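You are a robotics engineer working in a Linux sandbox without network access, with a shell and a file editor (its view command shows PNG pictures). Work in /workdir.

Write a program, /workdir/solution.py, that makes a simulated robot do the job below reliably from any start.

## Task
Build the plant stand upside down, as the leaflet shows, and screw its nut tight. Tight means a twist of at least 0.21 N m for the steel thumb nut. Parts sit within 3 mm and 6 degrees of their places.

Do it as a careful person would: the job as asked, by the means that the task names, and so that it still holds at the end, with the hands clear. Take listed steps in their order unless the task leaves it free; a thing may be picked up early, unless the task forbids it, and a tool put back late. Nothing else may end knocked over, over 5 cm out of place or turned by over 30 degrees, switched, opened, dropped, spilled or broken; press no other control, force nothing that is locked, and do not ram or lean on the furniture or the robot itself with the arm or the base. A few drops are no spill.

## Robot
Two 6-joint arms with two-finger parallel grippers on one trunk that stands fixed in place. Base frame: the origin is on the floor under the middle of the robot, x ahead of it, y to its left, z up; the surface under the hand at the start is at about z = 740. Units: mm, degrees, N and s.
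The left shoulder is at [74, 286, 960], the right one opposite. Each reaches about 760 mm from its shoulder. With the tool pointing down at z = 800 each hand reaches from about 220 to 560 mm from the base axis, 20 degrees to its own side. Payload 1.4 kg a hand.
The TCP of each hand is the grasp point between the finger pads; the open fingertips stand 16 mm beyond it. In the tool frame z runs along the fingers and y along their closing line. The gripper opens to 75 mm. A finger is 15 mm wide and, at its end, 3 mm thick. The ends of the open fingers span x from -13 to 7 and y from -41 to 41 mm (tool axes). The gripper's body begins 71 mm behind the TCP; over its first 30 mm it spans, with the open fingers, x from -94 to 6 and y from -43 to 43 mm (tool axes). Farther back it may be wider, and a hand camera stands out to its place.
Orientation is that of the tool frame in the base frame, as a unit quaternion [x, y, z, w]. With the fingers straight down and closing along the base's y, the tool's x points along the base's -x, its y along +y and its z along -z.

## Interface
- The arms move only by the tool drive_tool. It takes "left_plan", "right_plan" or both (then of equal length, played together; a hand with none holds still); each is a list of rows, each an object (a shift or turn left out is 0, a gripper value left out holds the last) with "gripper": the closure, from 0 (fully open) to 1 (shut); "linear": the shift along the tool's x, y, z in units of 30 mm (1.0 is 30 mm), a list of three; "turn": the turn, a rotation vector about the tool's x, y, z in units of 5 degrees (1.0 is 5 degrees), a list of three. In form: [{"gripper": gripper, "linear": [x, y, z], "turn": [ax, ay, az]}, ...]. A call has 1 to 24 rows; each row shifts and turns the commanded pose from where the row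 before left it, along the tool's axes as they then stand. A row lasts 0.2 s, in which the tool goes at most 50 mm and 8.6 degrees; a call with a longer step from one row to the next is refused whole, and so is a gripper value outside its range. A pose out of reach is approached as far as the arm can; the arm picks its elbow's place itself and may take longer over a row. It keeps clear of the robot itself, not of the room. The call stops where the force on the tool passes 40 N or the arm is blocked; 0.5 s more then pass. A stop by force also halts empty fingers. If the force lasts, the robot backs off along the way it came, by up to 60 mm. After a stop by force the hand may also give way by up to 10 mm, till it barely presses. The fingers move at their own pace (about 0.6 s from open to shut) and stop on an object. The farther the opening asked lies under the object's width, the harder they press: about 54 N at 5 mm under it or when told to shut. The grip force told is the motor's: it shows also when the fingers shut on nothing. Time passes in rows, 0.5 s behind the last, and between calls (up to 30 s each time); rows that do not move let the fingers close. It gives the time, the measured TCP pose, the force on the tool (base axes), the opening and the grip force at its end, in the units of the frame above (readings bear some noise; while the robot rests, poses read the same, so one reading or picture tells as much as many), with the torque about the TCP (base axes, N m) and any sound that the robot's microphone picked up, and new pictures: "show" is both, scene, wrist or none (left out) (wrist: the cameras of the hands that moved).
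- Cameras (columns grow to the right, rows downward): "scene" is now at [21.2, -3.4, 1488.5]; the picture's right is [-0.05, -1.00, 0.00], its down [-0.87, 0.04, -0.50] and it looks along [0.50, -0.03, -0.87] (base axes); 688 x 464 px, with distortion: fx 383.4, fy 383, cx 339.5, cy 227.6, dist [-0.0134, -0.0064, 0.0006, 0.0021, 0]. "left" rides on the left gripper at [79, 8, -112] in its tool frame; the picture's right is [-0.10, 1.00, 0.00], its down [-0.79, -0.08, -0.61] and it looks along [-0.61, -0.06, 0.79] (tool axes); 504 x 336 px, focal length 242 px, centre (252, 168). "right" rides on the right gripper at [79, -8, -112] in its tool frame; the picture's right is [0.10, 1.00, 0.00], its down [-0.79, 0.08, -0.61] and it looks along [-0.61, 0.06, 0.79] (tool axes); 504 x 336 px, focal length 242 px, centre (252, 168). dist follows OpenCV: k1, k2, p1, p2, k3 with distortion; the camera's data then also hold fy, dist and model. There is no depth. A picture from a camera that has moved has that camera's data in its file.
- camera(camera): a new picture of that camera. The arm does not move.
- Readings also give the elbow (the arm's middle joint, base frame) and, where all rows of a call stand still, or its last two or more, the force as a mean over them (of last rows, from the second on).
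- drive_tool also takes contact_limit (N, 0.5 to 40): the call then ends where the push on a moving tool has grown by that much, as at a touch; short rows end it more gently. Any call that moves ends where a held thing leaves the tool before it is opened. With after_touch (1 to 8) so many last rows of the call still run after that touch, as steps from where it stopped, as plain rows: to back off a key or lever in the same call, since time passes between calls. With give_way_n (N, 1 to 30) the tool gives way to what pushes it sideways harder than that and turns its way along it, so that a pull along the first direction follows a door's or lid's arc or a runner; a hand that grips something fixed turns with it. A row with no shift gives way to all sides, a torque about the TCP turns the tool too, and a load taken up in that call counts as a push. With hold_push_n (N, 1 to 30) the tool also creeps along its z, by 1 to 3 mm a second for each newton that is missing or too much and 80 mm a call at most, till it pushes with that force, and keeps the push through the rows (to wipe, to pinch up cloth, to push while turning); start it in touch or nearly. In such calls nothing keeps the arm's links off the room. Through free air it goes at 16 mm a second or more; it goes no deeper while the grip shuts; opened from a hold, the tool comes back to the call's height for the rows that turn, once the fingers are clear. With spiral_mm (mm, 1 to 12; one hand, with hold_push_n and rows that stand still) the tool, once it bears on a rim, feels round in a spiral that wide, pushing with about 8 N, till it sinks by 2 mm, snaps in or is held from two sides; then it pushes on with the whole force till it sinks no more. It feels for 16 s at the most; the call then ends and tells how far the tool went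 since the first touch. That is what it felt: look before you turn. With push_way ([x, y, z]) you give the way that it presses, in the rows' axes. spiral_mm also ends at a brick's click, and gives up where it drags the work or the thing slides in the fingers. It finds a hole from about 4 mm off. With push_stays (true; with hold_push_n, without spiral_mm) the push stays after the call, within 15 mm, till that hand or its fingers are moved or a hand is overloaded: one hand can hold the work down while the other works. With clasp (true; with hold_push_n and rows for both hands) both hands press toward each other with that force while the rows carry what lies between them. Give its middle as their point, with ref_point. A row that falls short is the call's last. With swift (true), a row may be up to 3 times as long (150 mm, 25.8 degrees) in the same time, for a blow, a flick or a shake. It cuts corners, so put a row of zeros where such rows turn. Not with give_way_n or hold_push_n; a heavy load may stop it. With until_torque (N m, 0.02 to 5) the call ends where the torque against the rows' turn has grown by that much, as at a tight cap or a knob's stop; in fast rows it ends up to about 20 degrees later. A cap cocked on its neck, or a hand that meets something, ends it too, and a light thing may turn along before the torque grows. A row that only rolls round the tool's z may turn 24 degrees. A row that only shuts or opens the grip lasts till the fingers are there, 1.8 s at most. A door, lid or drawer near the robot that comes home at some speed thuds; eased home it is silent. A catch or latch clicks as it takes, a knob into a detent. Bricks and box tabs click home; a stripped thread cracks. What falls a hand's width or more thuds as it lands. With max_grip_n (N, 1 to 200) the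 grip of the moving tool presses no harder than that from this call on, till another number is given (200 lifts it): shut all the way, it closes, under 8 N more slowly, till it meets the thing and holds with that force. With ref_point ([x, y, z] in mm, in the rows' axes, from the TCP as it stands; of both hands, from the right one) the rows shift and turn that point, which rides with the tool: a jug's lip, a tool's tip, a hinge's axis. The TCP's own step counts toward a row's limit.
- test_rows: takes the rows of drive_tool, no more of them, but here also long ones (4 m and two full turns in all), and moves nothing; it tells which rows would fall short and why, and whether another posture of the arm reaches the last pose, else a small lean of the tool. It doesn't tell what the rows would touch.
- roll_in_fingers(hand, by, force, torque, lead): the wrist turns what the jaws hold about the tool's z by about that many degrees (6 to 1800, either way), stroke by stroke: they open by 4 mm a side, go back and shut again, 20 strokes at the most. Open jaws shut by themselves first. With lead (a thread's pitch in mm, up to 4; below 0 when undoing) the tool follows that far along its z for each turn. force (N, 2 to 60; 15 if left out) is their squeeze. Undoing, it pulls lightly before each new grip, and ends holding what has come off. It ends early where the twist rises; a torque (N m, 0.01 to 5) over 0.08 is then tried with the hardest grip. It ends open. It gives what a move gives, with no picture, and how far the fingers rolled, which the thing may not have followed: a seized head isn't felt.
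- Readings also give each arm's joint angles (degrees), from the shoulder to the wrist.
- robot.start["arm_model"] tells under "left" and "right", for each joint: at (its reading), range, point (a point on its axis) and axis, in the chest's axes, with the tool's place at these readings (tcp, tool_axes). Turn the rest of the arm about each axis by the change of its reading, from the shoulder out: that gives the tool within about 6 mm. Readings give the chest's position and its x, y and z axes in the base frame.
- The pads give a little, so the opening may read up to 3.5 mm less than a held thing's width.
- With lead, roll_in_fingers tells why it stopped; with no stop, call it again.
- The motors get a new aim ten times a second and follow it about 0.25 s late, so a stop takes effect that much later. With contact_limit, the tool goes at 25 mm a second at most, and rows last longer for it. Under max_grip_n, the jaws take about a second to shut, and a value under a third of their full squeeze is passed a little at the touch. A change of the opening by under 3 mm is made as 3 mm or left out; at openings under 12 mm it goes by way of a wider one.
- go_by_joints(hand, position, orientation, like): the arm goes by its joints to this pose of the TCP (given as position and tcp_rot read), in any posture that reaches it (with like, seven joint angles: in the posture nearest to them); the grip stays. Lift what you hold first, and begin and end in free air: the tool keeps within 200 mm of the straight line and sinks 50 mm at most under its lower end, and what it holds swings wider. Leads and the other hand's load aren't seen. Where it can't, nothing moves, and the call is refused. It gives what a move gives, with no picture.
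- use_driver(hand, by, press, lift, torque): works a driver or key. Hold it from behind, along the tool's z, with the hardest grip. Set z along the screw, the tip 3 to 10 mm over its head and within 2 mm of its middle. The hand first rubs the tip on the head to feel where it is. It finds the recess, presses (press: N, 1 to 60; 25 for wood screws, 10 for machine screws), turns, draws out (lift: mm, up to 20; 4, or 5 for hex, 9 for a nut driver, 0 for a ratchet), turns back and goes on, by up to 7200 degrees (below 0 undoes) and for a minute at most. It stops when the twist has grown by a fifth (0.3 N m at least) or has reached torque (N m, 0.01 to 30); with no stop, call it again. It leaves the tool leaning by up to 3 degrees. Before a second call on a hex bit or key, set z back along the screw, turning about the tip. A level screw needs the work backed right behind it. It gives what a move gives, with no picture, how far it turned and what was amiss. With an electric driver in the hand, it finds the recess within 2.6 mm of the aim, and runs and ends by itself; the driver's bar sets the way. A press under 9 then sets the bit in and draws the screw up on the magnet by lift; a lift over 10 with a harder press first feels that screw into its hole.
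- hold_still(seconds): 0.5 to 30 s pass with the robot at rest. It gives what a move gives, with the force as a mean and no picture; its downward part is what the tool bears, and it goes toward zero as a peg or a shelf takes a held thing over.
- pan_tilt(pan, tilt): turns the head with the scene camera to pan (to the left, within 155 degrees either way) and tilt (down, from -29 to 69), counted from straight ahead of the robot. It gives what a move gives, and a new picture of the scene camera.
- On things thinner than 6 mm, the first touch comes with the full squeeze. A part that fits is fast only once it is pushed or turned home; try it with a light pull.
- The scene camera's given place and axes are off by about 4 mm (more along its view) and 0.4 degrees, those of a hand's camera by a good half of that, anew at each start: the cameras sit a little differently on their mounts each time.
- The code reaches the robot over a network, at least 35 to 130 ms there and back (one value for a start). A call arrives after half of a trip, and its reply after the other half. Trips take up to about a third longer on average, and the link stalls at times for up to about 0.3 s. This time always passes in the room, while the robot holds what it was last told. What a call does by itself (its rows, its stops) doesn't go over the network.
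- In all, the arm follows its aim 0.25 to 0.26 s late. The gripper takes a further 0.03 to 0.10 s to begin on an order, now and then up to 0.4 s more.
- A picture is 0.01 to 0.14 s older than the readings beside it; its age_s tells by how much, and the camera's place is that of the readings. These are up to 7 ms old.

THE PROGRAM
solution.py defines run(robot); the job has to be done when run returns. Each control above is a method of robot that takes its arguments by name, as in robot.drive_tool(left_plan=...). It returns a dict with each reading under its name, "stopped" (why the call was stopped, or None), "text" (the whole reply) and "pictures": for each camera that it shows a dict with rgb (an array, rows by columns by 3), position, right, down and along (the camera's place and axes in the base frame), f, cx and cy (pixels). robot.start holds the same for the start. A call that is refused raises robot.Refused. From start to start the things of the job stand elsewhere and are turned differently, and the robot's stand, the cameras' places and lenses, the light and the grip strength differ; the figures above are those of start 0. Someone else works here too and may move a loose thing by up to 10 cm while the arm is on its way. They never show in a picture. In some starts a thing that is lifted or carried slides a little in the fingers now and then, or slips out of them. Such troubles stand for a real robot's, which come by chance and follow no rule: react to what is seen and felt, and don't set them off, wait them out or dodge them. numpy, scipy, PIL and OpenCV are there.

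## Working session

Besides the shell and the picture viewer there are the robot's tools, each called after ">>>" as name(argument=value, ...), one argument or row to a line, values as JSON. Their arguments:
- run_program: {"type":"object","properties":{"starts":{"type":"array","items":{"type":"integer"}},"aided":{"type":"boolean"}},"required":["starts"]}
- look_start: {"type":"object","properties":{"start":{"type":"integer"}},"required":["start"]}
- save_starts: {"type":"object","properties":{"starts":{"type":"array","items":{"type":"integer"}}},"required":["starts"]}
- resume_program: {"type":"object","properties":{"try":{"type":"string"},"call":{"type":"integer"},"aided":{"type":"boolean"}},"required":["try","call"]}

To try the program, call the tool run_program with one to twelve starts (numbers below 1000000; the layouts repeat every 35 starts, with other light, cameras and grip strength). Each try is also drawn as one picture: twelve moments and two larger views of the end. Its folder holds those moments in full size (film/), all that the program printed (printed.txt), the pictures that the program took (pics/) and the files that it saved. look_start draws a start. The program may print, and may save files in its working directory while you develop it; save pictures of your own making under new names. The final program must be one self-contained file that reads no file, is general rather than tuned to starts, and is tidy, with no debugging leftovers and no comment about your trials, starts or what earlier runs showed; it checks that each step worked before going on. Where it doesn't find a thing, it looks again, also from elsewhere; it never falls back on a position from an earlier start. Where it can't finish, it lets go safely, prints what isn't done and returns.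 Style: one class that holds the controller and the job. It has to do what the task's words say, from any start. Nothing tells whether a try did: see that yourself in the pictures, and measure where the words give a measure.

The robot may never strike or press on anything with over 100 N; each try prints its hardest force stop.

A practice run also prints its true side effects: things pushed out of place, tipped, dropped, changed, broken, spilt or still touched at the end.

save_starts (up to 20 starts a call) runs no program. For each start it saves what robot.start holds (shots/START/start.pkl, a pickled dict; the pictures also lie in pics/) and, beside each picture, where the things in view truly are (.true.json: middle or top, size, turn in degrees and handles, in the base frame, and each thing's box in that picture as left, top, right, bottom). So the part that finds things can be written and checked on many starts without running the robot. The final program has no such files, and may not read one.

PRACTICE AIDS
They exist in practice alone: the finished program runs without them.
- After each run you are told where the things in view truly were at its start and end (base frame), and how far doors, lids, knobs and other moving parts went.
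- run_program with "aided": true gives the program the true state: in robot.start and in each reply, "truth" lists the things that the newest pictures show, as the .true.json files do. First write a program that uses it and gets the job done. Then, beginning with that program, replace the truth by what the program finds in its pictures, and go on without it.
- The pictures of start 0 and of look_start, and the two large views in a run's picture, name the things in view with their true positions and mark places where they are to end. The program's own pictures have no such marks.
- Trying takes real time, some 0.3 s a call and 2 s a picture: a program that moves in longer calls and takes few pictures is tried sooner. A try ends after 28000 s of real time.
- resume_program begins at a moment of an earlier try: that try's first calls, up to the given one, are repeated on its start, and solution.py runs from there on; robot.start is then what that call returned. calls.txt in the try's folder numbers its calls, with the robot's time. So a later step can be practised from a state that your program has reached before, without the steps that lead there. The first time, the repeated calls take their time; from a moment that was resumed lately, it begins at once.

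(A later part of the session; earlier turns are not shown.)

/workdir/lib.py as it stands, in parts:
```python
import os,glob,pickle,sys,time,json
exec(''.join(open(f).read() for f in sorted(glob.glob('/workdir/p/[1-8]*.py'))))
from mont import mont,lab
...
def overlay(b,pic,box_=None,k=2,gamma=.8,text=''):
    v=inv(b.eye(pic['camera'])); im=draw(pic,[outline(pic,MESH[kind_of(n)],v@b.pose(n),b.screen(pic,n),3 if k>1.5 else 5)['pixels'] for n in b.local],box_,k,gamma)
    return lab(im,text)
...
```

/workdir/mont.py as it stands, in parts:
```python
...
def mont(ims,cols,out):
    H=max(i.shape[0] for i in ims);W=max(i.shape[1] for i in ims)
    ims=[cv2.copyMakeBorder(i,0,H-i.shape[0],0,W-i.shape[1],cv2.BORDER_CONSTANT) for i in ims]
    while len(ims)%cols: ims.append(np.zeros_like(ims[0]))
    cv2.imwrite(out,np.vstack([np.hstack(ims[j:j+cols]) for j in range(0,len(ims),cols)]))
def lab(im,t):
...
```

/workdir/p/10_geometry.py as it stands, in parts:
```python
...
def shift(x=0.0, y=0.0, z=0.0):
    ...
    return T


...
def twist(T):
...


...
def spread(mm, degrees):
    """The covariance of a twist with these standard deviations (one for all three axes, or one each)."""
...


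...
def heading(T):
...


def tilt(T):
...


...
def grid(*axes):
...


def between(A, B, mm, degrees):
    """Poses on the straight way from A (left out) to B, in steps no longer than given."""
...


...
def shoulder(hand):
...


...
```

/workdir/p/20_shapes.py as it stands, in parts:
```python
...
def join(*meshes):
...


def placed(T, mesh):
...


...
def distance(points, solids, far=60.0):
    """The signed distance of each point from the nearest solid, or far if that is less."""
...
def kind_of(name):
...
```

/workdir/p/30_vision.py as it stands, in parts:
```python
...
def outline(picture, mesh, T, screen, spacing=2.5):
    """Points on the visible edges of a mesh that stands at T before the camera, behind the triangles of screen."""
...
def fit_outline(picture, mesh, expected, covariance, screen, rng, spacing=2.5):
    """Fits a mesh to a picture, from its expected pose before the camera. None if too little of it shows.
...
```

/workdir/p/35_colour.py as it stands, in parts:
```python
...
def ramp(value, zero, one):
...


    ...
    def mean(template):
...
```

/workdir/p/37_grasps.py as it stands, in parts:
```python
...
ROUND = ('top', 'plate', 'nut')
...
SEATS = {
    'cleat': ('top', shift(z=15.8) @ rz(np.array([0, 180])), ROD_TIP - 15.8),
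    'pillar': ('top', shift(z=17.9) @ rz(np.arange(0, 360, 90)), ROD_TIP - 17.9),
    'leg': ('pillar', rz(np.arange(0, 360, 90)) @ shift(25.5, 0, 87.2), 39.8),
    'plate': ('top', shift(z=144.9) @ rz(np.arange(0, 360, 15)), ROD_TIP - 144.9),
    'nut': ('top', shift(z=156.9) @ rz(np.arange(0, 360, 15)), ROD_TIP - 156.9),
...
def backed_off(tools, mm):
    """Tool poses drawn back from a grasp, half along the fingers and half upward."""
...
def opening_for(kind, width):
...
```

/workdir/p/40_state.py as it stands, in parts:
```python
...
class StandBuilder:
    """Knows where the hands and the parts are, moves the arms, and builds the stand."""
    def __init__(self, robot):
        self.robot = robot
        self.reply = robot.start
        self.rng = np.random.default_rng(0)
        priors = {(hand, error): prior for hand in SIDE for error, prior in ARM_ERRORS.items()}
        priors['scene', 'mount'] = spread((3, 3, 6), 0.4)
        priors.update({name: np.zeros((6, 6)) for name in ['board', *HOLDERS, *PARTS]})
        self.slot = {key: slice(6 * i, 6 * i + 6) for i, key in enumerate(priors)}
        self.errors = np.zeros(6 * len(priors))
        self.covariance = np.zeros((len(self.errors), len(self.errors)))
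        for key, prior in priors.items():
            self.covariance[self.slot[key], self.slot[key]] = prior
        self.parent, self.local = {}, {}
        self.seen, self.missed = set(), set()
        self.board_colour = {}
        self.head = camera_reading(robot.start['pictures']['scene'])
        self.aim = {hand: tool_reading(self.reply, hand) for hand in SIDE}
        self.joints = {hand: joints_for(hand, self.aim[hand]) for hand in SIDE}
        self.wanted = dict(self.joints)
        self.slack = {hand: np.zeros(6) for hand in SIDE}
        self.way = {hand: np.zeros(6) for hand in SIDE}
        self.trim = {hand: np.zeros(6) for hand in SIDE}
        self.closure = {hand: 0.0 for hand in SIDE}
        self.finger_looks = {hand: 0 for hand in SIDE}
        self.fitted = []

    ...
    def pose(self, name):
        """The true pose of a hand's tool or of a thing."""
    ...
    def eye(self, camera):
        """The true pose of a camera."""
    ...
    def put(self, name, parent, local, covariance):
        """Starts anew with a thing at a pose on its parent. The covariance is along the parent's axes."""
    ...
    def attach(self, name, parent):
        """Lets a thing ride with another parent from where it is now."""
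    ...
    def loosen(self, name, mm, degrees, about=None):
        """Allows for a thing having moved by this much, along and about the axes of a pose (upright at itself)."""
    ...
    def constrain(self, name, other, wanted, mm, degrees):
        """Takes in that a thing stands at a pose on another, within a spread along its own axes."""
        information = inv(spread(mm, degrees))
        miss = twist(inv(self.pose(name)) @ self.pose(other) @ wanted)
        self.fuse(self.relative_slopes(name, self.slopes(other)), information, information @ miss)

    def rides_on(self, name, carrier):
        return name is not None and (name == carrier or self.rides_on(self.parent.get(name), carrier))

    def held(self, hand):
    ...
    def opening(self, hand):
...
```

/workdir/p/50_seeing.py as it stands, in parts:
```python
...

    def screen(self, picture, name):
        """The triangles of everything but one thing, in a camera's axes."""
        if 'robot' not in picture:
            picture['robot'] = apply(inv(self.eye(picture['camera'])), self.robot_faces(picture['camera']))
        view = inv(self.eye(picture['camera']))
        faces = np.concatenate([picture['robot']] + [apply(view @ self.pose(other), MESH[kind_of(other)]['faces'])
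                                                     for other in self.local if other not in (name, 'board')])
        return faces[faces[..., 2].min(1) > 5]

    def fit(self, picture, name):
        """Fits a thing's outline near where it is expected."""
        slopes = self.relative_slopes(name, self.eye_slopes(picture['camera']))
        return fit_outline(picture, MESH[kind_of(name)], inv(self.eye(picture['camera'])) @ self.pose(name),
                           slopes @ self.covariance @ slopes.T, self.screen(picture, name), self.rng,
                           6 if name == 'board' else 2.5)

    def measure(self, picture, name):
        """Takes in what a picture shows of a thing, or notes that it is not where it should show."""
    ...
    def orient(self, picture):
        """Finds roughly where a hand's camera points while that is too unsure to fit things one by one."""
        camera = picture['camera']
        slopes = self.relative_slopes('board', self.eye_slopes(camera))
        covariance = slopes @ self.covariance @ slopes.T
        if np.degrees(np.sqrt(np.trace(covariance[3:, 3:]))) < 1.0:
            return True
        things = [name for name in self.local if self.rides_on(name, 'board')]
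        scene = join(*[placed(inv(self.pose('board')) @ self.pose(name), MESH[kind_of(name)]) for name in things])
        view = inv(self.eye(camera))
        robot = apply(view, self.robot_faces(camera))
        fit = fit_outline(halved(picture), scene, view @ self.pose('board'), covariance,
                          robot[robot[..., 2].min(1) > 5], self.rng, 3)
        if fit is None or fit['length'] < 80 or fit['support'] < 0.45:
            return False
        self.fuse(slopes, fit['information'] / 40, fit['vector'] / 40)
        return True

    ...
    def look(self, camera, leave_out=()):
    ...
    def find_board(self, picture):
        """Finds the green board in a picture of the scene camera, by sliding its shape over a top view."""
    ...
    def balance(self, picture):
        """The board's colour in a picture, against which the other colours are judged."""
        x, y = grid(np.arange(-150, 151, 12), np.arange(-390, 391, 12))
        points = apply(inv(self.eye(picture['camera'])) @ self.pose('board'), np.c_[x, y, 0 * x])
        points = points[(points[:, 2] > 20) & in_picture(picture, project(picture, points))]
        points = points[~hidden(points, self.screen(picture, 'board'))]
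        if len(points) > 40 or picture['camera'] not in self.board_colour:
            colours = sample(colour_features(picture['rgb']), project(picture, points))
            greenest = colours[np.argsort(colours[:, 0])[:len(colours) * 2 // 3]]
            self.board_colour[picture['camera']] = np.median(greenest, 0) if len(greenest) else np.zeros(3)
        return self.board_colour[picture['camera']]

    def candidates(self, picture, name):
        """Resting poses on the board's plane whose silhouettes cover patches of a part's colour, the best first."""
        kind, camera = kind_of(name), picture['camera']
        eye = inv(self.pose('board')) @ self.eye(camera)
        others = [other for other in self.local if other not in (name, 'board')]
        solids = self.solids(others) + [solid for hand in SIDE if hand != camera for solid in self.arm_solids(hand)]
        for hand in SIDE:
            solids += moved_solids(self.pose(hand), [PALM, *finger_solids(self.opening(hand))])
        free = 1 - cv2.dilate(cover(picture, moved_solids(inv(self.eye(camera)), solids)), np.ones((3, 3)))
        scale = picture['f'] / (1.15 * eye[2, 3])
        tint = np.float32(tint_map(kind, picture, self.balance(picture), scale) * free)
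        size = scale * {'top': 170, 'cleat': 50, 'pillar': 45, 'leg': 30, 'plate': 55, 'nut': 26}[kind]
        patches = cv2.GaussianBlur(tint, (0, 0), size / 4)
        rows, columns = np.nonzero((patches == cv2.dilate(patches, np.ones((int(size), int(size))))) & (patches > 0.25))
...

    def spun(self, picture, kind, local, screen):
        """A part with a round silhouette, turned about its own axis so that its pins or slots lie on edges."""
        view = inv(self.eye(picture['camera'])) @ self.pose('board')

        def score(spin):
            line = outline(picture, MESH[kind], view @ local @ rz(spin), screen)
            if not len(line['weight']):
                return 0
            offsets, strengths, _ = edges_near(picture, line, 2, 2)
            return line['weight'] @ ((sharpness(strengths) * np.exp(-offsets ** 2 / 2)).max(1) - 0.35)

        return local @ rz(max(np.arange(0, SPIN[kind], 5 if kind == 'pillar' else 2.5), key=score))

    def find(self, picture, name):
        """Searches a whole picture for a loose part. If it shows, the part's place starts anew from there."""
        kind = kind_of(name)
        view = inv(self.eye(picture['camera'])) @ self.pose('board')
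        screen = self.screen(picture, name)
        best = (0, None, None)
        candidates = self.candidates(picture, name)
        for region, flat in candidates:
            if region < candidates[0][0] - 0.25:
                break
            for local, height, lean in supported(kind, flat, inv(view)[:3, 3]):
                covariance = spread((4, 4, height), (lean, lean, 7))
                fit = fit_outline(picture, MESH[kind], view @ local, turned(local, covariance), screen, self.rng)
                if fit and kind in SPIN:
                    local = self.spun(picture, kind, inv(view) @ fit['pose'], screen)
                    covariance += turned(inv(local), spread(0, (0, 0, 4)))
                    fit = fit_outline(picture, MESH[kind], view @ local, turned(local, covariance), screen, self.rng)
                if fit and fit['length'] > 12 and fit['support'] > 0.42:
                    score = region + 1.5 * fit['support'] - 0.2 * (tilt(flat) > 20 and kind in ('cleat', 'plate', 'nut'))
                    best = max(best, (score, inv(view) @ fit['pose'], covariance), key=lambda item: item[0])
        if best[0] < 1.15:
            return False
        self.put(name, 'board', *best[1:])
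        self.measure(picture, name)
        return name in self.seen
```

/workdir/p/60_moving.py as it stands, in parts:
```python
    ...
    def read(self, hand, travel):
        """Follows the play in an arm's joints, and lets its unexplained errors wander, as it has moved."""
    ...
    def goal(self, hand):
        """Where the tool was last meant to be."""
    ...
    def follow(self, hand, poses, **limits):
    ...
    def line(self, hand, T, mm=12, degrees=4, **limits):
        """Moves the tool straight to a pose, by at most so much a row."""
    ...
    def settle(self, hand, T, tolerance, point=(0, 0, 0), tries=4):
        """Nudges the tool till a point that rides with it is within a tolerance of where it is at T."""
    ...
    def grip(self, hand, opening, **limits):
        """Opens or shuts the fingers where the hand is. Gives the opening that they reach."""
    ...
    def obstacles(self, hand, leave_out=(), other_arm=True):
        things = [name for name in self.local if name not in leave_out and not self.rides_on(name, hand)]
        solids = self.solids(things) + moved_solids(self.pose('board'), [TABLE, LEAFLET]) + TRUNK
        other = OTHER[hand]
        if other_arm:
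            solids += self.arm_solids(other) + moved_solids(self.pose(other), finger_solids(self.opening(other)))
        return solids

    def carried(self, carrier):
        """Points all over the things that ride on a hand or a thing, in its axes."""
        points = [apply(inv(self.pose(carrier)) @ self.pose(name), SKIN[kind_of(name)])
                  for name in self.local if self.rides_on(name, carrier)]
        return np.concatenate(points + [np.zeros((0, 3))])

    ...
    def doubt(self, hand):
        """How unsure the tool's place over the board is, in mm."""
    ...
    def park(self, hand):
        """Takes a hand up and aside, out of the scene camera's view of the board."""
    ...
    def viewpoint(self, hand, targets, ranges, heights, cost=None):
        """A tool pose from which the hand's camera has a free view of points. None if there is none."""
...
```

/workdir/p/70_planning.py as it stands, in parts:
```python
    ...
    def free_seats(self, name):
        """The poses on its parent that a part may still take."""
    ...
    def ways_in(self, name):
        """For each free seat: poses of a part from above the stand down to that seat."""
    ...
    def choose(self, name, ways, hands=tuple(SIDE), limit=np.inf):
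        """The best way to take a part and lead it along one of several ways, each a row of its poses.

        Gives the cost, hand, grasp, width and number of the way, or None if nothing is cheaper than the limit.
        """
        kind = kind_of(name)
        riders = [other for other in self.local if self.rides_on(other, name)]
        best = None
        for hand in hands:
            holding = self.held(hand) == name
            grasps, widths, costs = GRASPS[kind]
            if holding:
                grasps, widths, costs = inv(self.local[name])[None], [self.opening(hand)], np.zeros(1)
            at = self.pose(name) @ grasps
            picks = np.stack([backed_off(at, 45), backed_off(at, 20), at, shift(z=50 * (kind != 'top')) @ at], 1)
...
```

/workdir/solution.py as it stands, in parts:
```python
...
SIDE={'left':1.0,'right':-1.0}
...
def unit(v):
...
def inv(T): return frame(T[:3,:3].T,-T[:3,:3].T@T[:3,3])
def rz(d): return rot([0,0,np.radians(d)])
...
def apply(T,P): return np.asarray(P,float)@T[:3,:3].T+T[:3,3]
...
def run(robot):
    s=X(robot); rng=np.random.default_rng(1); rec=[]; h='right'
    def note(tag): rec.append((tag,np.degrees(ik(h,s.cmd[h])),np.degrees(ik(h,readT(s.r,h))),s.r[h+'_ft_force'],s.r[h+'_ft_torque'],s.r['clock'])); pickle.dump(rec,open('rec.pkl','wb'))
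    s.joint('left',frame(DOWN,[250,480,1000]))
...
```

```bash
cd /workdir; python - <<'E'
s=open('/workdir/p/50_seeing.py').read()
s=s.replace('''    def screen(self, picture, name):
        """The triangles of everything but one thing, in a camera's axes."""''','''    def screen(self, picture, leave_out):
        """The triangles of everything but some things, in a camera's axes."""''')
s=s.replace("for other in self.local if other not in (name, 'board')])\n        return faces","for other in self.local if other not in [*leave_out, 'board']])\n        return faces")
s=s.replace("self.screen(picture, name), self.rng,","self.screen(picture, [name]), self.rng,").replace("self.screen(picture, 'board')","self.screen(picture, [])")
s=s.replace("""        others = [other for other in self.local if other not in (name, 'board')]
""","""        others = [other for other in self.local if other not in [*self.riders(name), 'board', *self.missed]]
""")
s=s.replace("def spun(self, picture, kind, local, screen):","def spun(self, picture, mesh, spins, local, screen):").replace("line = outline(picture, MESH[kind], view @ local @ rz(spin), screen)","line = outline(picture, mesh, view @ local @ rz(spin), screen)").replace("max(np.arange(0, SPIN[kind], 5 if kind == 'pillar' else 2.5), key=score)","max(spins, key=score)")
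s=s.replace("        screen = self.screen(picture, name)\n","""        riders = self.riders(name)
        screen = self.screen(picture, [*riders, *self.missed])
        mesh = join(MESH[kind], *[placed(inv(self.pose(name)) @ self.pose(other), MESH[kind_of(other)])
                                  for other in riders[1:]])
        period = 360 if set(riders[1:]) & set(LEGS) else SPIN.get(kind, 0)
""")
s=s.replace("fit_outline(picture, MESH[kind], view @ local","fit_outline(picture, mesh, view @ local").replace("if fit and kind in SPIN:","if fit and period:").replace("self.spun(picture, kind, inv(view) @ fit['pose'], screen)","self.spun(picture, mesh, np.arange(0, period, 4), inv(view) @ fit['pose'], screen)")
s=s.replace("""        self.put(name, 'board', *best[1:])
        self.measure(picture, name)
""","""        self.put(name, 'board', *best[1:])
        for other in riders:
            self.measure(picture, other)
""")
s=s.replace("things = [name for name in self.local if self.rides_on(name, 'board')]\n","things = self.riders('board')\n")
open('/workdir/p/50_seeing.py','w').write(s)
s=open('/workdir/p/40_state.py').read()
s=s.replace('''    def rides_on(self, name, carrier):
        return name is not None and (name == carrier or self.rides_on(self.parent.get(name), carrier))
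''','''    def riders(self, carrier):
        """A hand or a thing, followed by all that rides on it."""
        return [carrier] + [rider for name in self.parent if self.parent[name] == carrier for rider in self.riders(name)]
''').replace("a thing stands at a pose on another, within","a thing or a tool stands at a pose on another, within")
open('/workdir/p/40_state.py','w').write(s)
s=open('/workdir/p/60_moving.py').read()
s=s.replace("if name not in leave_out and not self.rides_on(name, hand)]","if name not in [*leave_out, *self.riders(hand)]]")
s=s.replace('''    def carried(self, carrier):
        """Points all over the things that ride on a hand or a thing, in its axes."""
        points = [apply(inv(self.pose(carrier)) @ self.pose(name), SKIN[kind_of(name)])
                  for name in self.local if self.rides_on(name, carrier)]
''','''    def carried(self, carrier):
        """Points all over a thing, or over what a hand holds, and over all that rides on it, in its axes."""
        points = [apply(inv(self.pose(carrier)) @ self.pose(name), SKIN[kind_of(name)])
                  for name in self.riders(carrier) if name not in SIDE]
''')
open('/workdir/p/60_moving.py','w').write(s)
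s=open('/workdir/p/70_planning.py').read()
s=s.replace("riders = [other for other in self.local if self.rides_on(other, name)]","riders = self.riders(name)")
s+='''    def spots(self, name, cost):
        """Free places on the board for a part, each with what it costs: the cheapest first, well apart."""
        x, y = grid(np.arange(-130, 131, 10.0), np.arange(-370, 371, 10.0))
        board = self.pose('board')
        places = apply(board, np.c_[x, y, 0 * x])
        radius = np.linalg.norm((self.carried(name) - MIDDLE[kind_of(name)] * [1, 1, 0])[:, :2], axis=1).max()
        solids = self.solids(set(self.local) - {'board', *self.riders(name), *self.riders('left'), *self.riders('right')})
        room = np.min([distance(places + z * UP, solids + TRUNK, 250) for z in (3, 100, 150)], 0) - radius
        inside = np.minimum(160 - np.abs(x), 400 - np.abs(y))
        costs = cost(places) + 1.5 * ramp(room, 60, 10) ** 2 + ramp(inside, 90, 50) ** 2
        chosen = []
        for i in np.argsort(costs):
            if room[i] > 10 and inside[i] >= 55 and all(np.linalg.norm(places[i] - place) > 45 for _, place in chosen):
                chosen.append((costs[i], places[i]))
        return chosen

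    def choose_stand_move(self, name, limit):
        """Where to carry the stand so that a part can be fitted at a cost under a limit. None if nowhere."""
        local, now = self.local['top'], self.pose('top')

        def cost(places):
            reach = {hand: np.linalg.norm((places - shoulder(hand)[:3, 3])[:, :2], axis=1) for hand in SIDE}
            return (ramp(reach['right'], 400, 560) * 3) ** 2 / 2 + ramp(reach['left'], 430, 650) * 1.5 + (
                ramp(np.minimum(*reach.values()), 340, 240) * 2 + np.linalg.norm(places - now[:3, 3], axis=1) / 400)

        best = None
        stay = (cost(now[None, :3, 3])[0], now[:3, 3])
        for place_cost, place in [stay] + self.spots('top', cost)[:5]:
            for spin in sorted(np.arange(-165, 181, 15), key=abs):
                extra = 0.5 * place_cost + abs(spin) / 400
                if extra >= limit:
                    break
                target = shift(*(place - now[:3, 3])) @ now @ rz(spin)
                self.local['top'] = inv(self.pose('board')) @ target
                fitting = self.choose(name, self.ways_in(name), limit=limit - extra)
                self.local['top'] = local
                way = self.stand_way(target) if fitting else None
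                if way is not None:
                    carrying = self.choose('top', way[None, ::max(len(way) // 4, 1)], limit=3 * (limit - extra - fitting[0]))
                    if carrying:
                        limit, best = extra + fitting[0] + carrying[0] / 3, target
        return best

    def stand_way(self, target):
        """Poses of the stand on its way to a target, low over the board. None if something is in the way."""
        now = self.pose('top')
        solids = self.solids(set(self.local) - {'board', *self.riders('top'), *self.riders('left'), *self.riders('right')})
        for lift in (7, 30):
            way = shift(z=lift) @ np.r_[now[None], between(now, target, 20, 6)]
            room = distance(apply(way, self.carried('top')).reshape(-1, 3), solids + TRUNK, 10).reshape(len(way), -1).min(1)
            if room.min() > min(8, room[0] - 1):
                return way
        return None

'''
open('/workdir/p/70_planning.py','w').write(s)
s=open('/workdir/lib.py').read()
s=s.replace("b.screen(pic,n)","b.screen(pic,[n])")
open('/workdir/lib.py','w').write(s)
E
cat > p/80_job.py <<'E'
    # ------------------------------------------------------------ finding the parts

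    def loose(self):
        return [name for name in PARTS if name not in self.fitted and self.parent.get(name, 'board') == 'board']

    def survey(self):
        """Looks over the table with the scene camera, and searches for the parts that are not where expected."""
        for hand in SIDE:
            self.park(hand)
        picture = self.look('scene')
        for name in self.loose():
            if name not in self.local or name in self.missed:
                self.find(picture, name)

    def begin(self):
        """Finds the board and the parts, and learns how far the arms' readings are off."""
        picture = self.note('scene', self.reply['pictures']['scene'])
        for pan in (0, -45, 45, None):
            if self.find_board(picture):
                break
            if pan is None:
                raise RuntimeError('the board is not found')
            picture = self.note('scene', self.robot.pan_tilt(pan=pan, tilt=58)['pictures']['scene'])
        self.find(picture, 'top')
        for hand in SIDE:
            self.park(hand)
        x, y, _ = apply(self.pose('board'), (0, 70, 0))
        reply = self.robot.pan_tilt(pan=float(np.degrees(np.arctan2(y, x))), tilt=60)
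        self.covariance[self.slot['scene', 'mount'], self.slot['scene', 'mount']] += spread(1, 0.15)
        picture = self.take_in(self.note('scene', reply['pictures']['scene']), ['top'])
        for name in self.loose():
            self.find(picture, name)
        for hand in SIDE:
            self.calibrate(hand)

    def calibrate(self, hand):
        """Looks at the board from three sides, so that the filter learns an arm's errors."""
        targets = apply(self.pose('board'), [(20, 170 * SIDE[hand], 20)])
        ahead = (targets[0] - shoulder(hand)[:3, 3]) * [1, 1, 0]
        for aside, height, reach in ((0, 60, 400), (-60, 45, 350), (60, 45, 350)):
            wanted = apply(rz(aside), unit(ahead)) * np.cos(np.radians(height)) - UP * np.sin(np.radians(height))
            T = self.viewpoint(hand, targets, [reach, reach + 50], [height - 10, height, height + 10],
                               lambda sights: 6 * np.linalg.norm(sights - wanted, axis=1))
            if T is not None and self.travel(hand, T):
                self.look(hand)
        if self.doubt(hand) > 10:
            raise RuntimeError(f'the {hand} camera does not make out the board')
        self.park(hand)

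    def nearest_hand(self, point):
        hands = [hand for hand in SIDE if not self.held(hand)]
        return min(hands, key=lambda hand: np.linalg.norm(point - shoulder(hand)[:3, 3]))

    def search_near(self, name, point, reach):
        """Searches for a part with a hand's camera that looks at a point from this far."""
        hand = self.nearest_hand(point)
        if not self.held(OTHER[hand]):
            self.park(OTHER[hand])
        if self.opening(hand) < 60:
            self.grip(hand, FULL_OPENING)
        T = self.viewpoint(hand, point[None], [reach, reach + 40, reach + 90], [40, 50, 60, 70],
                           lambda sights: 2 * sights[:, 2] + self.rng.uniform(0, 0.3, len(sights)))
        if T is None or not self.travel(hand, T):
            return False
        return self.find(self.look(hand, self.riders(name)), name)

    def locate(self, name):
        """Makes sure from close by how a loose part lies. If it is not there, searches the whole table."""
        for x, y in [(None, None)] * 3 + [(0, 380), (-60, 130), (60, -100), (0, -400), (-120, 500), (130, 500)]:
            if name in self.local and name not in self.missed:
                middle = apply(self.pose(name), MIDDLE[kind_of(name)])
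                if self.search_near(name, middle, 270 if name == 'top' else 210):
                    return
                self.missed.add(name)
            if x is None:
                self.survey()
            else:
                self.search_near(name, apply(self.pose('board'), (x, y, 0)), 360)
        raise RuntimeError(f'the {name} is not found')

    # ------------------------------------------------------------ taking and letting go

    def take(self, name, hand, grasp, width):
        """Grips a part. False if it is not where it was, or the fingers do not close on it."""
        kind = kind_of(name)
        self.park(OTHER[hand])
        self.closure[hand] = 1 - opening_for(kind, width) / FULL_OPENING
        if abs(self.opening(hand) - opening_for(kind, width)) > 4:
            self.grip(hand, opening_for(kind, width))
        if not self.travel(hand, backed_off(self.pose(name) @ grasp, 45)):
            return False
        if self.parent[name] == 'board':
            self.loosen(name, (2.5, 2.5, 0), (0, 0, 2.5))
        self.look(hand)
        if name in self.missed or not self.line(hand, backed_off(self.pose(name) @ grasp, 14)):
            return False
        self.look(hand)
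        reached = self.line(hand, self.pose(name) @ grasp, mm=5)
        if reached:
            self.settle(hand, self.pose(name) @ grasp, 0.9)
        if not reached or abs(self.grip(hand, 0) - width + 1) > 3:
            self.let_go(hand, width)
            self.missed.add(name)
            return False
        tool = self.pose(hand)
        self.attach(name, hand)
        self.loosen(name, (0.6, 2, 0.6), (1.5, 0.7, 1.5), tool)
        self.constrain(hand, name, grasp, (20, 0.3, 20), (3 if kind in ROUND else 0.5, 20, 3 if kind in ROUND else 0.5))
        self.width[hand] = self.opening(hand)
        return True

    def holding(self, hand):
        """Whether the fingers are still on what they took. If not, that part counts as lost."""
        name = self.held(hand)
        if name and (abs(self.opening(hand) - self.width[hand]) > 2.5 or 'left the tool' in str(self.reply['stopped'])):
            self.attach(name, 'board')
            self.missed.add(name)
        return bool(self.held(hand))

    def let_go(self, hand, width):
        self.grip(hand, min(width + 14, FULL_OPENING))
        self.line(hand, backed_off(self.goal(hand), 45))

    def measure_held(self, hand, *cameras):
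        """Measures a held part anew, since it may have slid in the fingers."""
        name = self.held(hand)
        self.loosen(name, (1.0, 0.15, 1.0), (0.3, 1.5, 0.3), self.pose(hand))
        for camera in cameras:
            picture = self.look(camera)
            if name in self.missed:
                self.loosen(name, (5, 0.3, 5), (1, 10, 1), self.pose(hand))
                self.measure(picture, name)

    def move_stand(self, target):
        """Carries the stand by its rod, low over the board."""
        way = self.stand_way(target)
        choice = None if way is None else self.choose('top', way[None, ::max(len(way) // 4, 1)])
        if not choice or not self.take('top', *choice[1:4]):
            return
        hand = choice[1]
        grasp = inv(self.local['top'])
        self.line(hand, way[0] @ grasp, mm=4, free=False)
        self.line(hand, way[0] @ grasp)
        if self.holding(hand) and self.follow(hand, np.r_[way, way[-1:]] @ grasp):
            self.line(hand, shift(z=-1) @ target @ grasp, mm=3, free=False)
        if self.holding(hand):
            self.attach('top', 'board')
            self.put('top', 'board', level(self.local['top']), spread((3, 3, 0.3), (0.25, 0.25, 3)))
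        self.let_go(hand, 20)
        self.look(hand)

    # ------------------------------------------------------------ fitting

    def height(self, name, seat):
        """How far a part is above its seat."""
        return (inv(self.pose(SEATS[kind_of(name)][0]) @ seat) @ self.pose(name))[2, 3]

    def tool_over(self, name, seat, height, aside=(0, 0)):
        """The tool pose at which a held part is at a height over its seat."""
        return self.pose(SEATS[kind_of(name)][0]) @ seat @ shift(*aside, height) @ inv(self.local[name])

    def watch(self, name, seat, height):
        """Brings the free hand's camera to where it sees, from the side, how a held part meets the stand."""
        hand = self.parent[name]
        spot = self.pose(SEATS[kind_of(name)][0]) @ seat @ shift(z=height)
        targets = apply(spot, WATCHED[kind_of(name)])
        own = unit((targets.mean(0) - self.eye(hand)[:3, 3]) * [1, 1, 0])
        if self.opening(OTHER[hand]) < 70:
            self.grip(OTHER[hand], FULL_OPENING)
        T = self.viewpoint(OTHER[hand], targets, [200, 230, 270, 320], [10, 20, 30, 40, 50],
                           lambda sights: 3 * (sights @ own) ** 2 + 2 * np.abs(sights[:, 2] + 0.4))
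        return [OTHER[hand]] if T is not None and self.travel(OTHER[hand], T) else []

    def enter(self, name, seat, gate, watchers):
        """Leads a held part past the height at which it has to meet a hole or pin. False if it stays on the rim."""
        hand = self.parent[name]
        point = apply(self.local[name], (0, 0, 0))
        for attempt in range(4):
            self.line(hand, self.tool_over(name, seat, gate + 4))
            self.measure_held(hand, hand, *watchers)
            self.settle(hand, self.tool_over(name, seat, gate + 2), 0.5, point, 6)
            self.line(hand, self.tool_over(name, seat, gate - 5), mm=1.5, free=False)
            for lap in range(5):
                if not self.holding(hand):
                    return False
                if self.height(name, seat) < gate - 2.5:
                    return True
                if lap < 4:
                    angle = np.linspace(0, 2 * np.pi, 10)
                    radius = 0.5 * (lap + 1) + 0.2 * attempt
                    self.follow(hand, [self.tool_over(name, seat, gate - 5, (radius * np.cos(a), radius * np.sin(a)))
                                       for a in angle], free=False)
            self.loosen('top', (1, 1, 0), (0, 0, 0.7))
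        return False

    def fit_part(self, name, hand):
        """Leads a held part to its seat and lets it go there."""
        kind = kind_of(name)
        parent, _, depth = SEATS[kind]
        choice = self.choose(name, self.ways_in(name), [hand])
        if not choice:
            raise RuntimeError(f'the {name} cannot be brought to its place')
        seat = self.free_seats(name)[choice[4]]
        if not self.travel(hand, self.tool_over(name, seat, depth + 16)):
            return
        self.loosen('top', (1, 1, 0), (0, 0, 1))
        self.measure_held(hand, hand)
        for gate in GATES[kind]:
            if gate < depth - 1:
                self.line(hand, self.tool_over(name, seat, gate + 4), mm=6, free=kind == 'cleat')
            watchers = self.watch(name, seat, gate)
            self.mark(f'{name}_gate{gate:.0f}')
            if not self.enter(name, seat, gate, watchers):
                raise RuntimeError(f'the {name} does not go in')
        self.line(hand, self.tool_over(name, seat, -2), mm=4, free=False)
        self.attach(name, parent)
        self.fitted.append(name)
        self.let_go(hand, self.width[hand])
        self.put(name, parent, seat, spread((0.4, 0.4, 2), (0.5, 0.7, 1.5)))
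        self.loosen('top', (1.5, 1.5, 0), (0, 0, 1))
        for camera in [hand, *watchers]:
            self.look(camera)

    def add(self, name):
        """Fetches a part and fits it."""
        for _ in range(6):
            hand = self.parent.get(name)
            if hand not in SIDE:
                if hand != 'rack':
                    self.locate(name)
                choice = self.choose(name, self.ways_in(name))
                if not choice or choice[0] > EASY[kind_of(name)]:
                    target = self.choose_stand_move(name, choice[0] - 0.3 if choice else 12)
                    if target is not None:
                        self.locate('top')
                        self.move_stand(target)
                        choice = self.choose(name, self.ways_in(name))
                if not choice or not self.take(name, *choice[1:4]):
                    continue
                hand = choice[1]
                self.line(hand, shift(z=50) @ self.goal(hand), mm=8)
                if not self.holding(hand):
                    continue
                self.measure_held(hand, hand)
                self.mark(f'{name}_held')
            self.fit_part(name, hand)
            if name in self.fitted:
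                self.mark(f'{name}_done')
                return
        raise RuntimeError(f'the {name} is not fitted')

    def mark(self, tag):
        pass

    def build(self):
        if 'board' not in self.local:
            self.begin()
            self.mark('begun')
        for name in PARTS[1:-1]:
            if name not in self.fitted:
                self.add(name)

E
cat >> p/37_grasps.py <<'E'
GATES = {'cleat': [13.2], 'pillar': [ROD_TIP - 17.9, 16], 'leg': [39.8], 'plate': [ROD_TIP - 144.9],
         'nut': [ROD_TIP - 156.9]}
WATCHED = {'cleat': [(48, 0, 18), (-48, 0, 18), (0, 0, 18)], 'pillar': [(0, 0, 0), (0, 0, 25), (0, 0, -10)],
           'leg': [(-6, 0, 0), (-6, 0, 30), (-24, 0, 0), (30, 0, 15)], 'plate': [(0, 0, 0), (0, 0, -20)],
           'nut': [(0, 0, 0), (0, 0, -10)]}
EASY = {'cleat': 3.0, 'pillar': 1.3, 'leg': 1.0, 'plate': 1.6, 'nut': 1.2}


def level(T):
    return shift(T[0, 3], T[1, 3]) @ rz(heading(T))


E
sed -i "s/        self.closure = {hand: 0.0 for hand in SIDE}/&\n        self.width = {hand: 0.0 for hand in SIDE}/" p/40_state.py
cat > p/90_run.py <<'E'

def run(robot):
    StandBuilder(robot).build()
E
cat > dev.py <<'E'

# ======== development wrapper
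import os, pickle, time, traceback, sys
sys.path.insert(0,'/workdir')
np.set_printoptions(precision=1,suppress=True,linewidth=200)
LOG=open('log.txt','w',buffering=1)
class Counted:
    def __init__(s,robot): s.r=robot; s.start=robot.start; s.n=0; s.Refused=robot.Refused; s.clock=0
    def __getattr__(s,k):
        def f(**a):
            s.n+=1; r=getattr(s.r,k)(**a); s.clock=r.get('clock',s.clock)
            t=[l for l in r.get('text','').split('\n') if l and not any(l.startswith(p) for p in('clock','left_','right_','chest','head','right joints','left joints'))]
            if k!='camera' and t: LOG.write(f'   [{s.n}] {k}: {" | ".join(t)[:330]}\n')
            return r
        return f
def tw(T): return twist(T)*[1,1,1,57.3,57.3,57.3]
class Dev(StandBuilder):
    def say(s,*a): LOG.write(f'[{s.robot.n} {s.robot.clock:.0f}s] '+' '.join(str(x) for x in a)+'\n')
    def dump(s): return {k:v for k,v in s.__dict__.items() if k not in('robot','reply')}|{'reply':{k:v for k,v in s.reply.items() if k!='pictures'}}
    def mark(s,tag):
        os.makedirs('st',exist_ok=True); pickle.dump((s.robot.n,s.dump()),open(f'st/{tag}.pkl','wb')); s.say('MARK',tag)
        if tag==STOP: raise KeyboardInterrupt
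    def note(s,camera,picture):
        p=super().note(camera,picture); os.makedirs('pk',exist_ok=True)
        pickle.dump((s.dump(),p),open(f'pk/{s.robot.n:03d}.pkl','wb')); return p
    def fit(s,picture,name):
        f=super().fit(picture,name)
        if f and f['length']>=12: picture.setdefault('notes',[]).append(f"{name}:{f['support']:.2f}/{f['length']:.0f}/{f['surprise']:.0f}")
        return f
    def shot(s,p,suffix=''):
        v=inv(s.eye(p['camera'])); im=cv2.resize((255*(p['rgb'][:,:,::-1]/255.)**.8).astype(np.uint8),None,fx=2,fy=2,interpolation=cv2.INTER_CUBIC)
        for n in s.local:
            for u,w in outline(p,MESH[kind_of(n)],v@s.pose(n),s.screen(p,[n]),4)['pixels']: cv2.circle(im,(int((u+.5)*32-8),int((w+.5)*32-8)),12,(0,0,255) if n in s.missed else (255,0,255),-1,cv2.LINE_AA,4)
        os.makedirs('ov',exist_ok=True); cv2.imwrite(f'ov/{s.robot.n:03d}.jpg',im,[1,88])
    def take_in(s,p,leave_out=()):
        super().take_in(p,leave_out); s.shot(p); h=p['camera']
        s.say('look',h,f'doubt {s.doubt(h):.1f}' if h in SIDE else '',' '.join(p.pop('notes',[])),'MISSED '+','.join(s.missed) if s.missed else ''); return p
    def find(s,p,name):
        ok=super().find(p,name); s.shot(p)
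        s.say('find',name,ok,*((s.pose(name)[:3,3],f'yaw {heading(s.pose(name)):.0f} tilt {tilt(s.pose(name)):.0f}') if ok else ()),' '.join(p.pop('notes',[]))); return ok
    def travel(s,h,T):
        ok=super().travel(h,T)
        if not ok: s.say('TRAVEL FAILED',h,T[:3,3])
        return ok
    def take(s,name,h,G,w):
        s.say('take',name,h,f'lean {180-tilt(G):.0f}',G[:3,3]); ok=super().take(name,h,G,w); s.say(' took',ok,f'gap {s.opening(h)}',tw(inv(G)@inv(s.local[name])) if ok else ''); return ok
    def move_stand(s,T):
        s.say('move stand',s.pose('top')[:3,3],f"{heading(s.pose('top')):.0f} ->",T[:3,3],f'{heading(T):.0f}'); super().move_stand(T); s.say(' stand at',s.pose('top')[:3,3],f"{heading(s.pose('top')):.0f}")
    def enter(s,name,seat,gate,*a):
        s.trace=(name,seat,gate); ok=super().enter(name,seat,gate,*a); s.say('enter',name,ok); return ok
    def let_go(s,*a): s.trace=None; return super().let_go(*a)
    def send(s,h,rows,travel,**k):
        ok=super().send(h,rows,travel,**k)
        if getattr(s,'trace',None) and s.parent[s.trace[0]]==h:
            name,seat,gate=s.trace; at=inv(s.pose(SEATS[kind_of(name)][0])@seat@shift(z=gate))
            s.say('   at',tw(at@s.pose(name)),'want',tw(at@s.goal(h)@s.local[name])[:3],'F',np.array(s.reply[h+'_ft_force']).round(0))
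        return ok
def run(robot):
    b=Dev(Counted(robot))
    if RESUME: n,d=pickle.load(open(RESUME,'rb')); b.__dict__.update(d); b.robot.n=n; b.trace=None
    t=time.time()
    try: MAIN(b)
    except KeyboardInterrupt: pass
    except Exception: LOG.write(traceback.format_exc()); print(traceback.format_exc()[-500:])
    b.say('END',b.fitted); print('fitted',b.fitted,f'real {time.time()-t:.0f}s cpu {time.process_time():.0f}s')
def MAIN(b): b.build()
E
cat > mk.sh <<'E'
#!/bin/bash
# mk.sh [resume.pkl|-] [stop tag|-] [extra file]: development build of solution.py
cd /workdir; r=${1:--}; t=${2:--}
(cat p/[1-8]*.py; echo; [ $r = - ] && echo "RESUME=None" || echo "RESUME='/workdir/$r'"; echo "STOP='$t'"; cat dev.py $3) > solution.py
python -m pyflakes solution.py 2>/dev/null; python -c "import ast;ast.parse(open('solution.py').read())"
[ $r = - ] || python -c "import pickle;print('call',pickle.load(open('$r','rb'))[0])"
E
cat > ov.py <<'E'
import sys,cv2
from mont import mont,lab
# ov.py run cols scale n[:x0,y0,x1,y1] ...  (crop in original pixels)
import glob
d=glob.glob(f'runs/{sys.argv[1]}*')[0]; ims=[]
for a in sys.argv[4:]:
    n,_,c=a.partition(':'); im=cv2.imread(f'{d}/ov/{int(n):03d}.jpg')
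    if c: x0,y0,x1,y1=[2*int(v) for v in c.split(',')]; im=im[y0:y1,x0:x1]
    k=float(sys.argv[3])/2; ims.append(lab(cv2.resize(im,None,fx=k,fy=k,interpolation=cv2.INTER_AREA if k<1 else cv2.INTER_CUBIC),n))
mont(ims,int(sys.argv[2]),'v/m.png')
E
chmod +x mk.sh; ./mk.sh - cleat_done
```

```text
(no output)
```

>>> run_program(
  starts=[43],
)

```text
start 43: the program ran to its end; ended at 2 s after 1 calls; force stops 0; side effects: none; picture: runs/011_start43/film.png
truly, at the start (base frame, mm): round stand top middle [475.0, -20.0, 839.0], turned -90.0 degrees; maple cleat middle [331.0, 53.0, 761.0], turned -68.0 degrees; turned pillar middle [444.0, 390.0, 769.0], turned 45.0 degrees; curved walnut leg middle [459.0, -190.0, 810.0], turned 0.0 degrees; curved walnut leg middle [459.0, -246.0, 810.0], turned 0.0 degrees; curved walnut leg middle [459.0, -302.0, 810.0], turned 0.0 degrees; curved walnut leg middle [459.0, -358.0, 810.0], turned 0.0 degrees; brass leg plate middle [541.0, 133.0, 758.0], turned 80.0 degrees; steel thumb nut middle [553.0, 357.0, 760.0], turned 43.0 degrees; leg holder middle [434.0, -274.0, 768.0], turned -90.0 degrees; plant stand board middle [435.0, -20.0, 746.0], turned -90.0 degrees; pillar holder middle [515.0, 270.0, 763.0], turned -90.0 degrees; plant stand leaflet middle [721.0, -101.0, 873.0], turned -93.0 degrees
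truly, at the end (base frame, mm): round stand top middle [475.0, -20.0, 839.0], turned -90.0 degrees; maple cleat middle [331.0, 53.0, 761.0], turned -68.0 degrees; turned pillar middle [444.0, 390.0, 769.0], turned 45.0 degrees; curved walnut leg middle [459.0, -190.0, 810.0], turned 0.0 degrees; curved walnut leg middle [459.0, -246.0, 810.0], turned 0.0 degrees; curved walnut leg middle [459.0, -302.0, 810.0], turned 0.0 degrees; curved walnut leg middle [459.0, -358.0, 810.0], turned 0.0 degrees; brass leg plate middle [541.0, 133.0, 758.0], turned 80.0 degrees; steel thumb nut middle [553.0, 357.0, 760.0], turned 43.0 degrees; leg holder middle [434.0, -274.0, 768.0], turned -90.0 degrees; plant stand board middle [435.0, -20.0, 746.0], turned -90.0 degrees; pillar holder middle [515.0, 270.0, 763.0], turned -90.0 degrees; plant stand leaflet middle [721.0, -101.0, 873.0], turned -93.0 degrees
on.py", line 1803, in run
    try: MAIN(b)
         ~~~~^^^
  File "solution.py", line 1807, in MAIN
    def MAIN(b): b.build()
                 ~~~~~~~^^
  File "solution.py", line 1733, in build
    self.begin()
    ~~~~~~~~~~^^
  File "solution.py", line 1510, in begin
    self.calibrate(hand)
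    ~~~~~~~~~~~~~~^^^^^^
  File "solution.py", line 1523, in calibrate
    raise RuntimeError(f'the {hand} camera does not make out the board')
RuntimeError: the left camera does not make out the board

fitted [] real 5s cpu 4s
```

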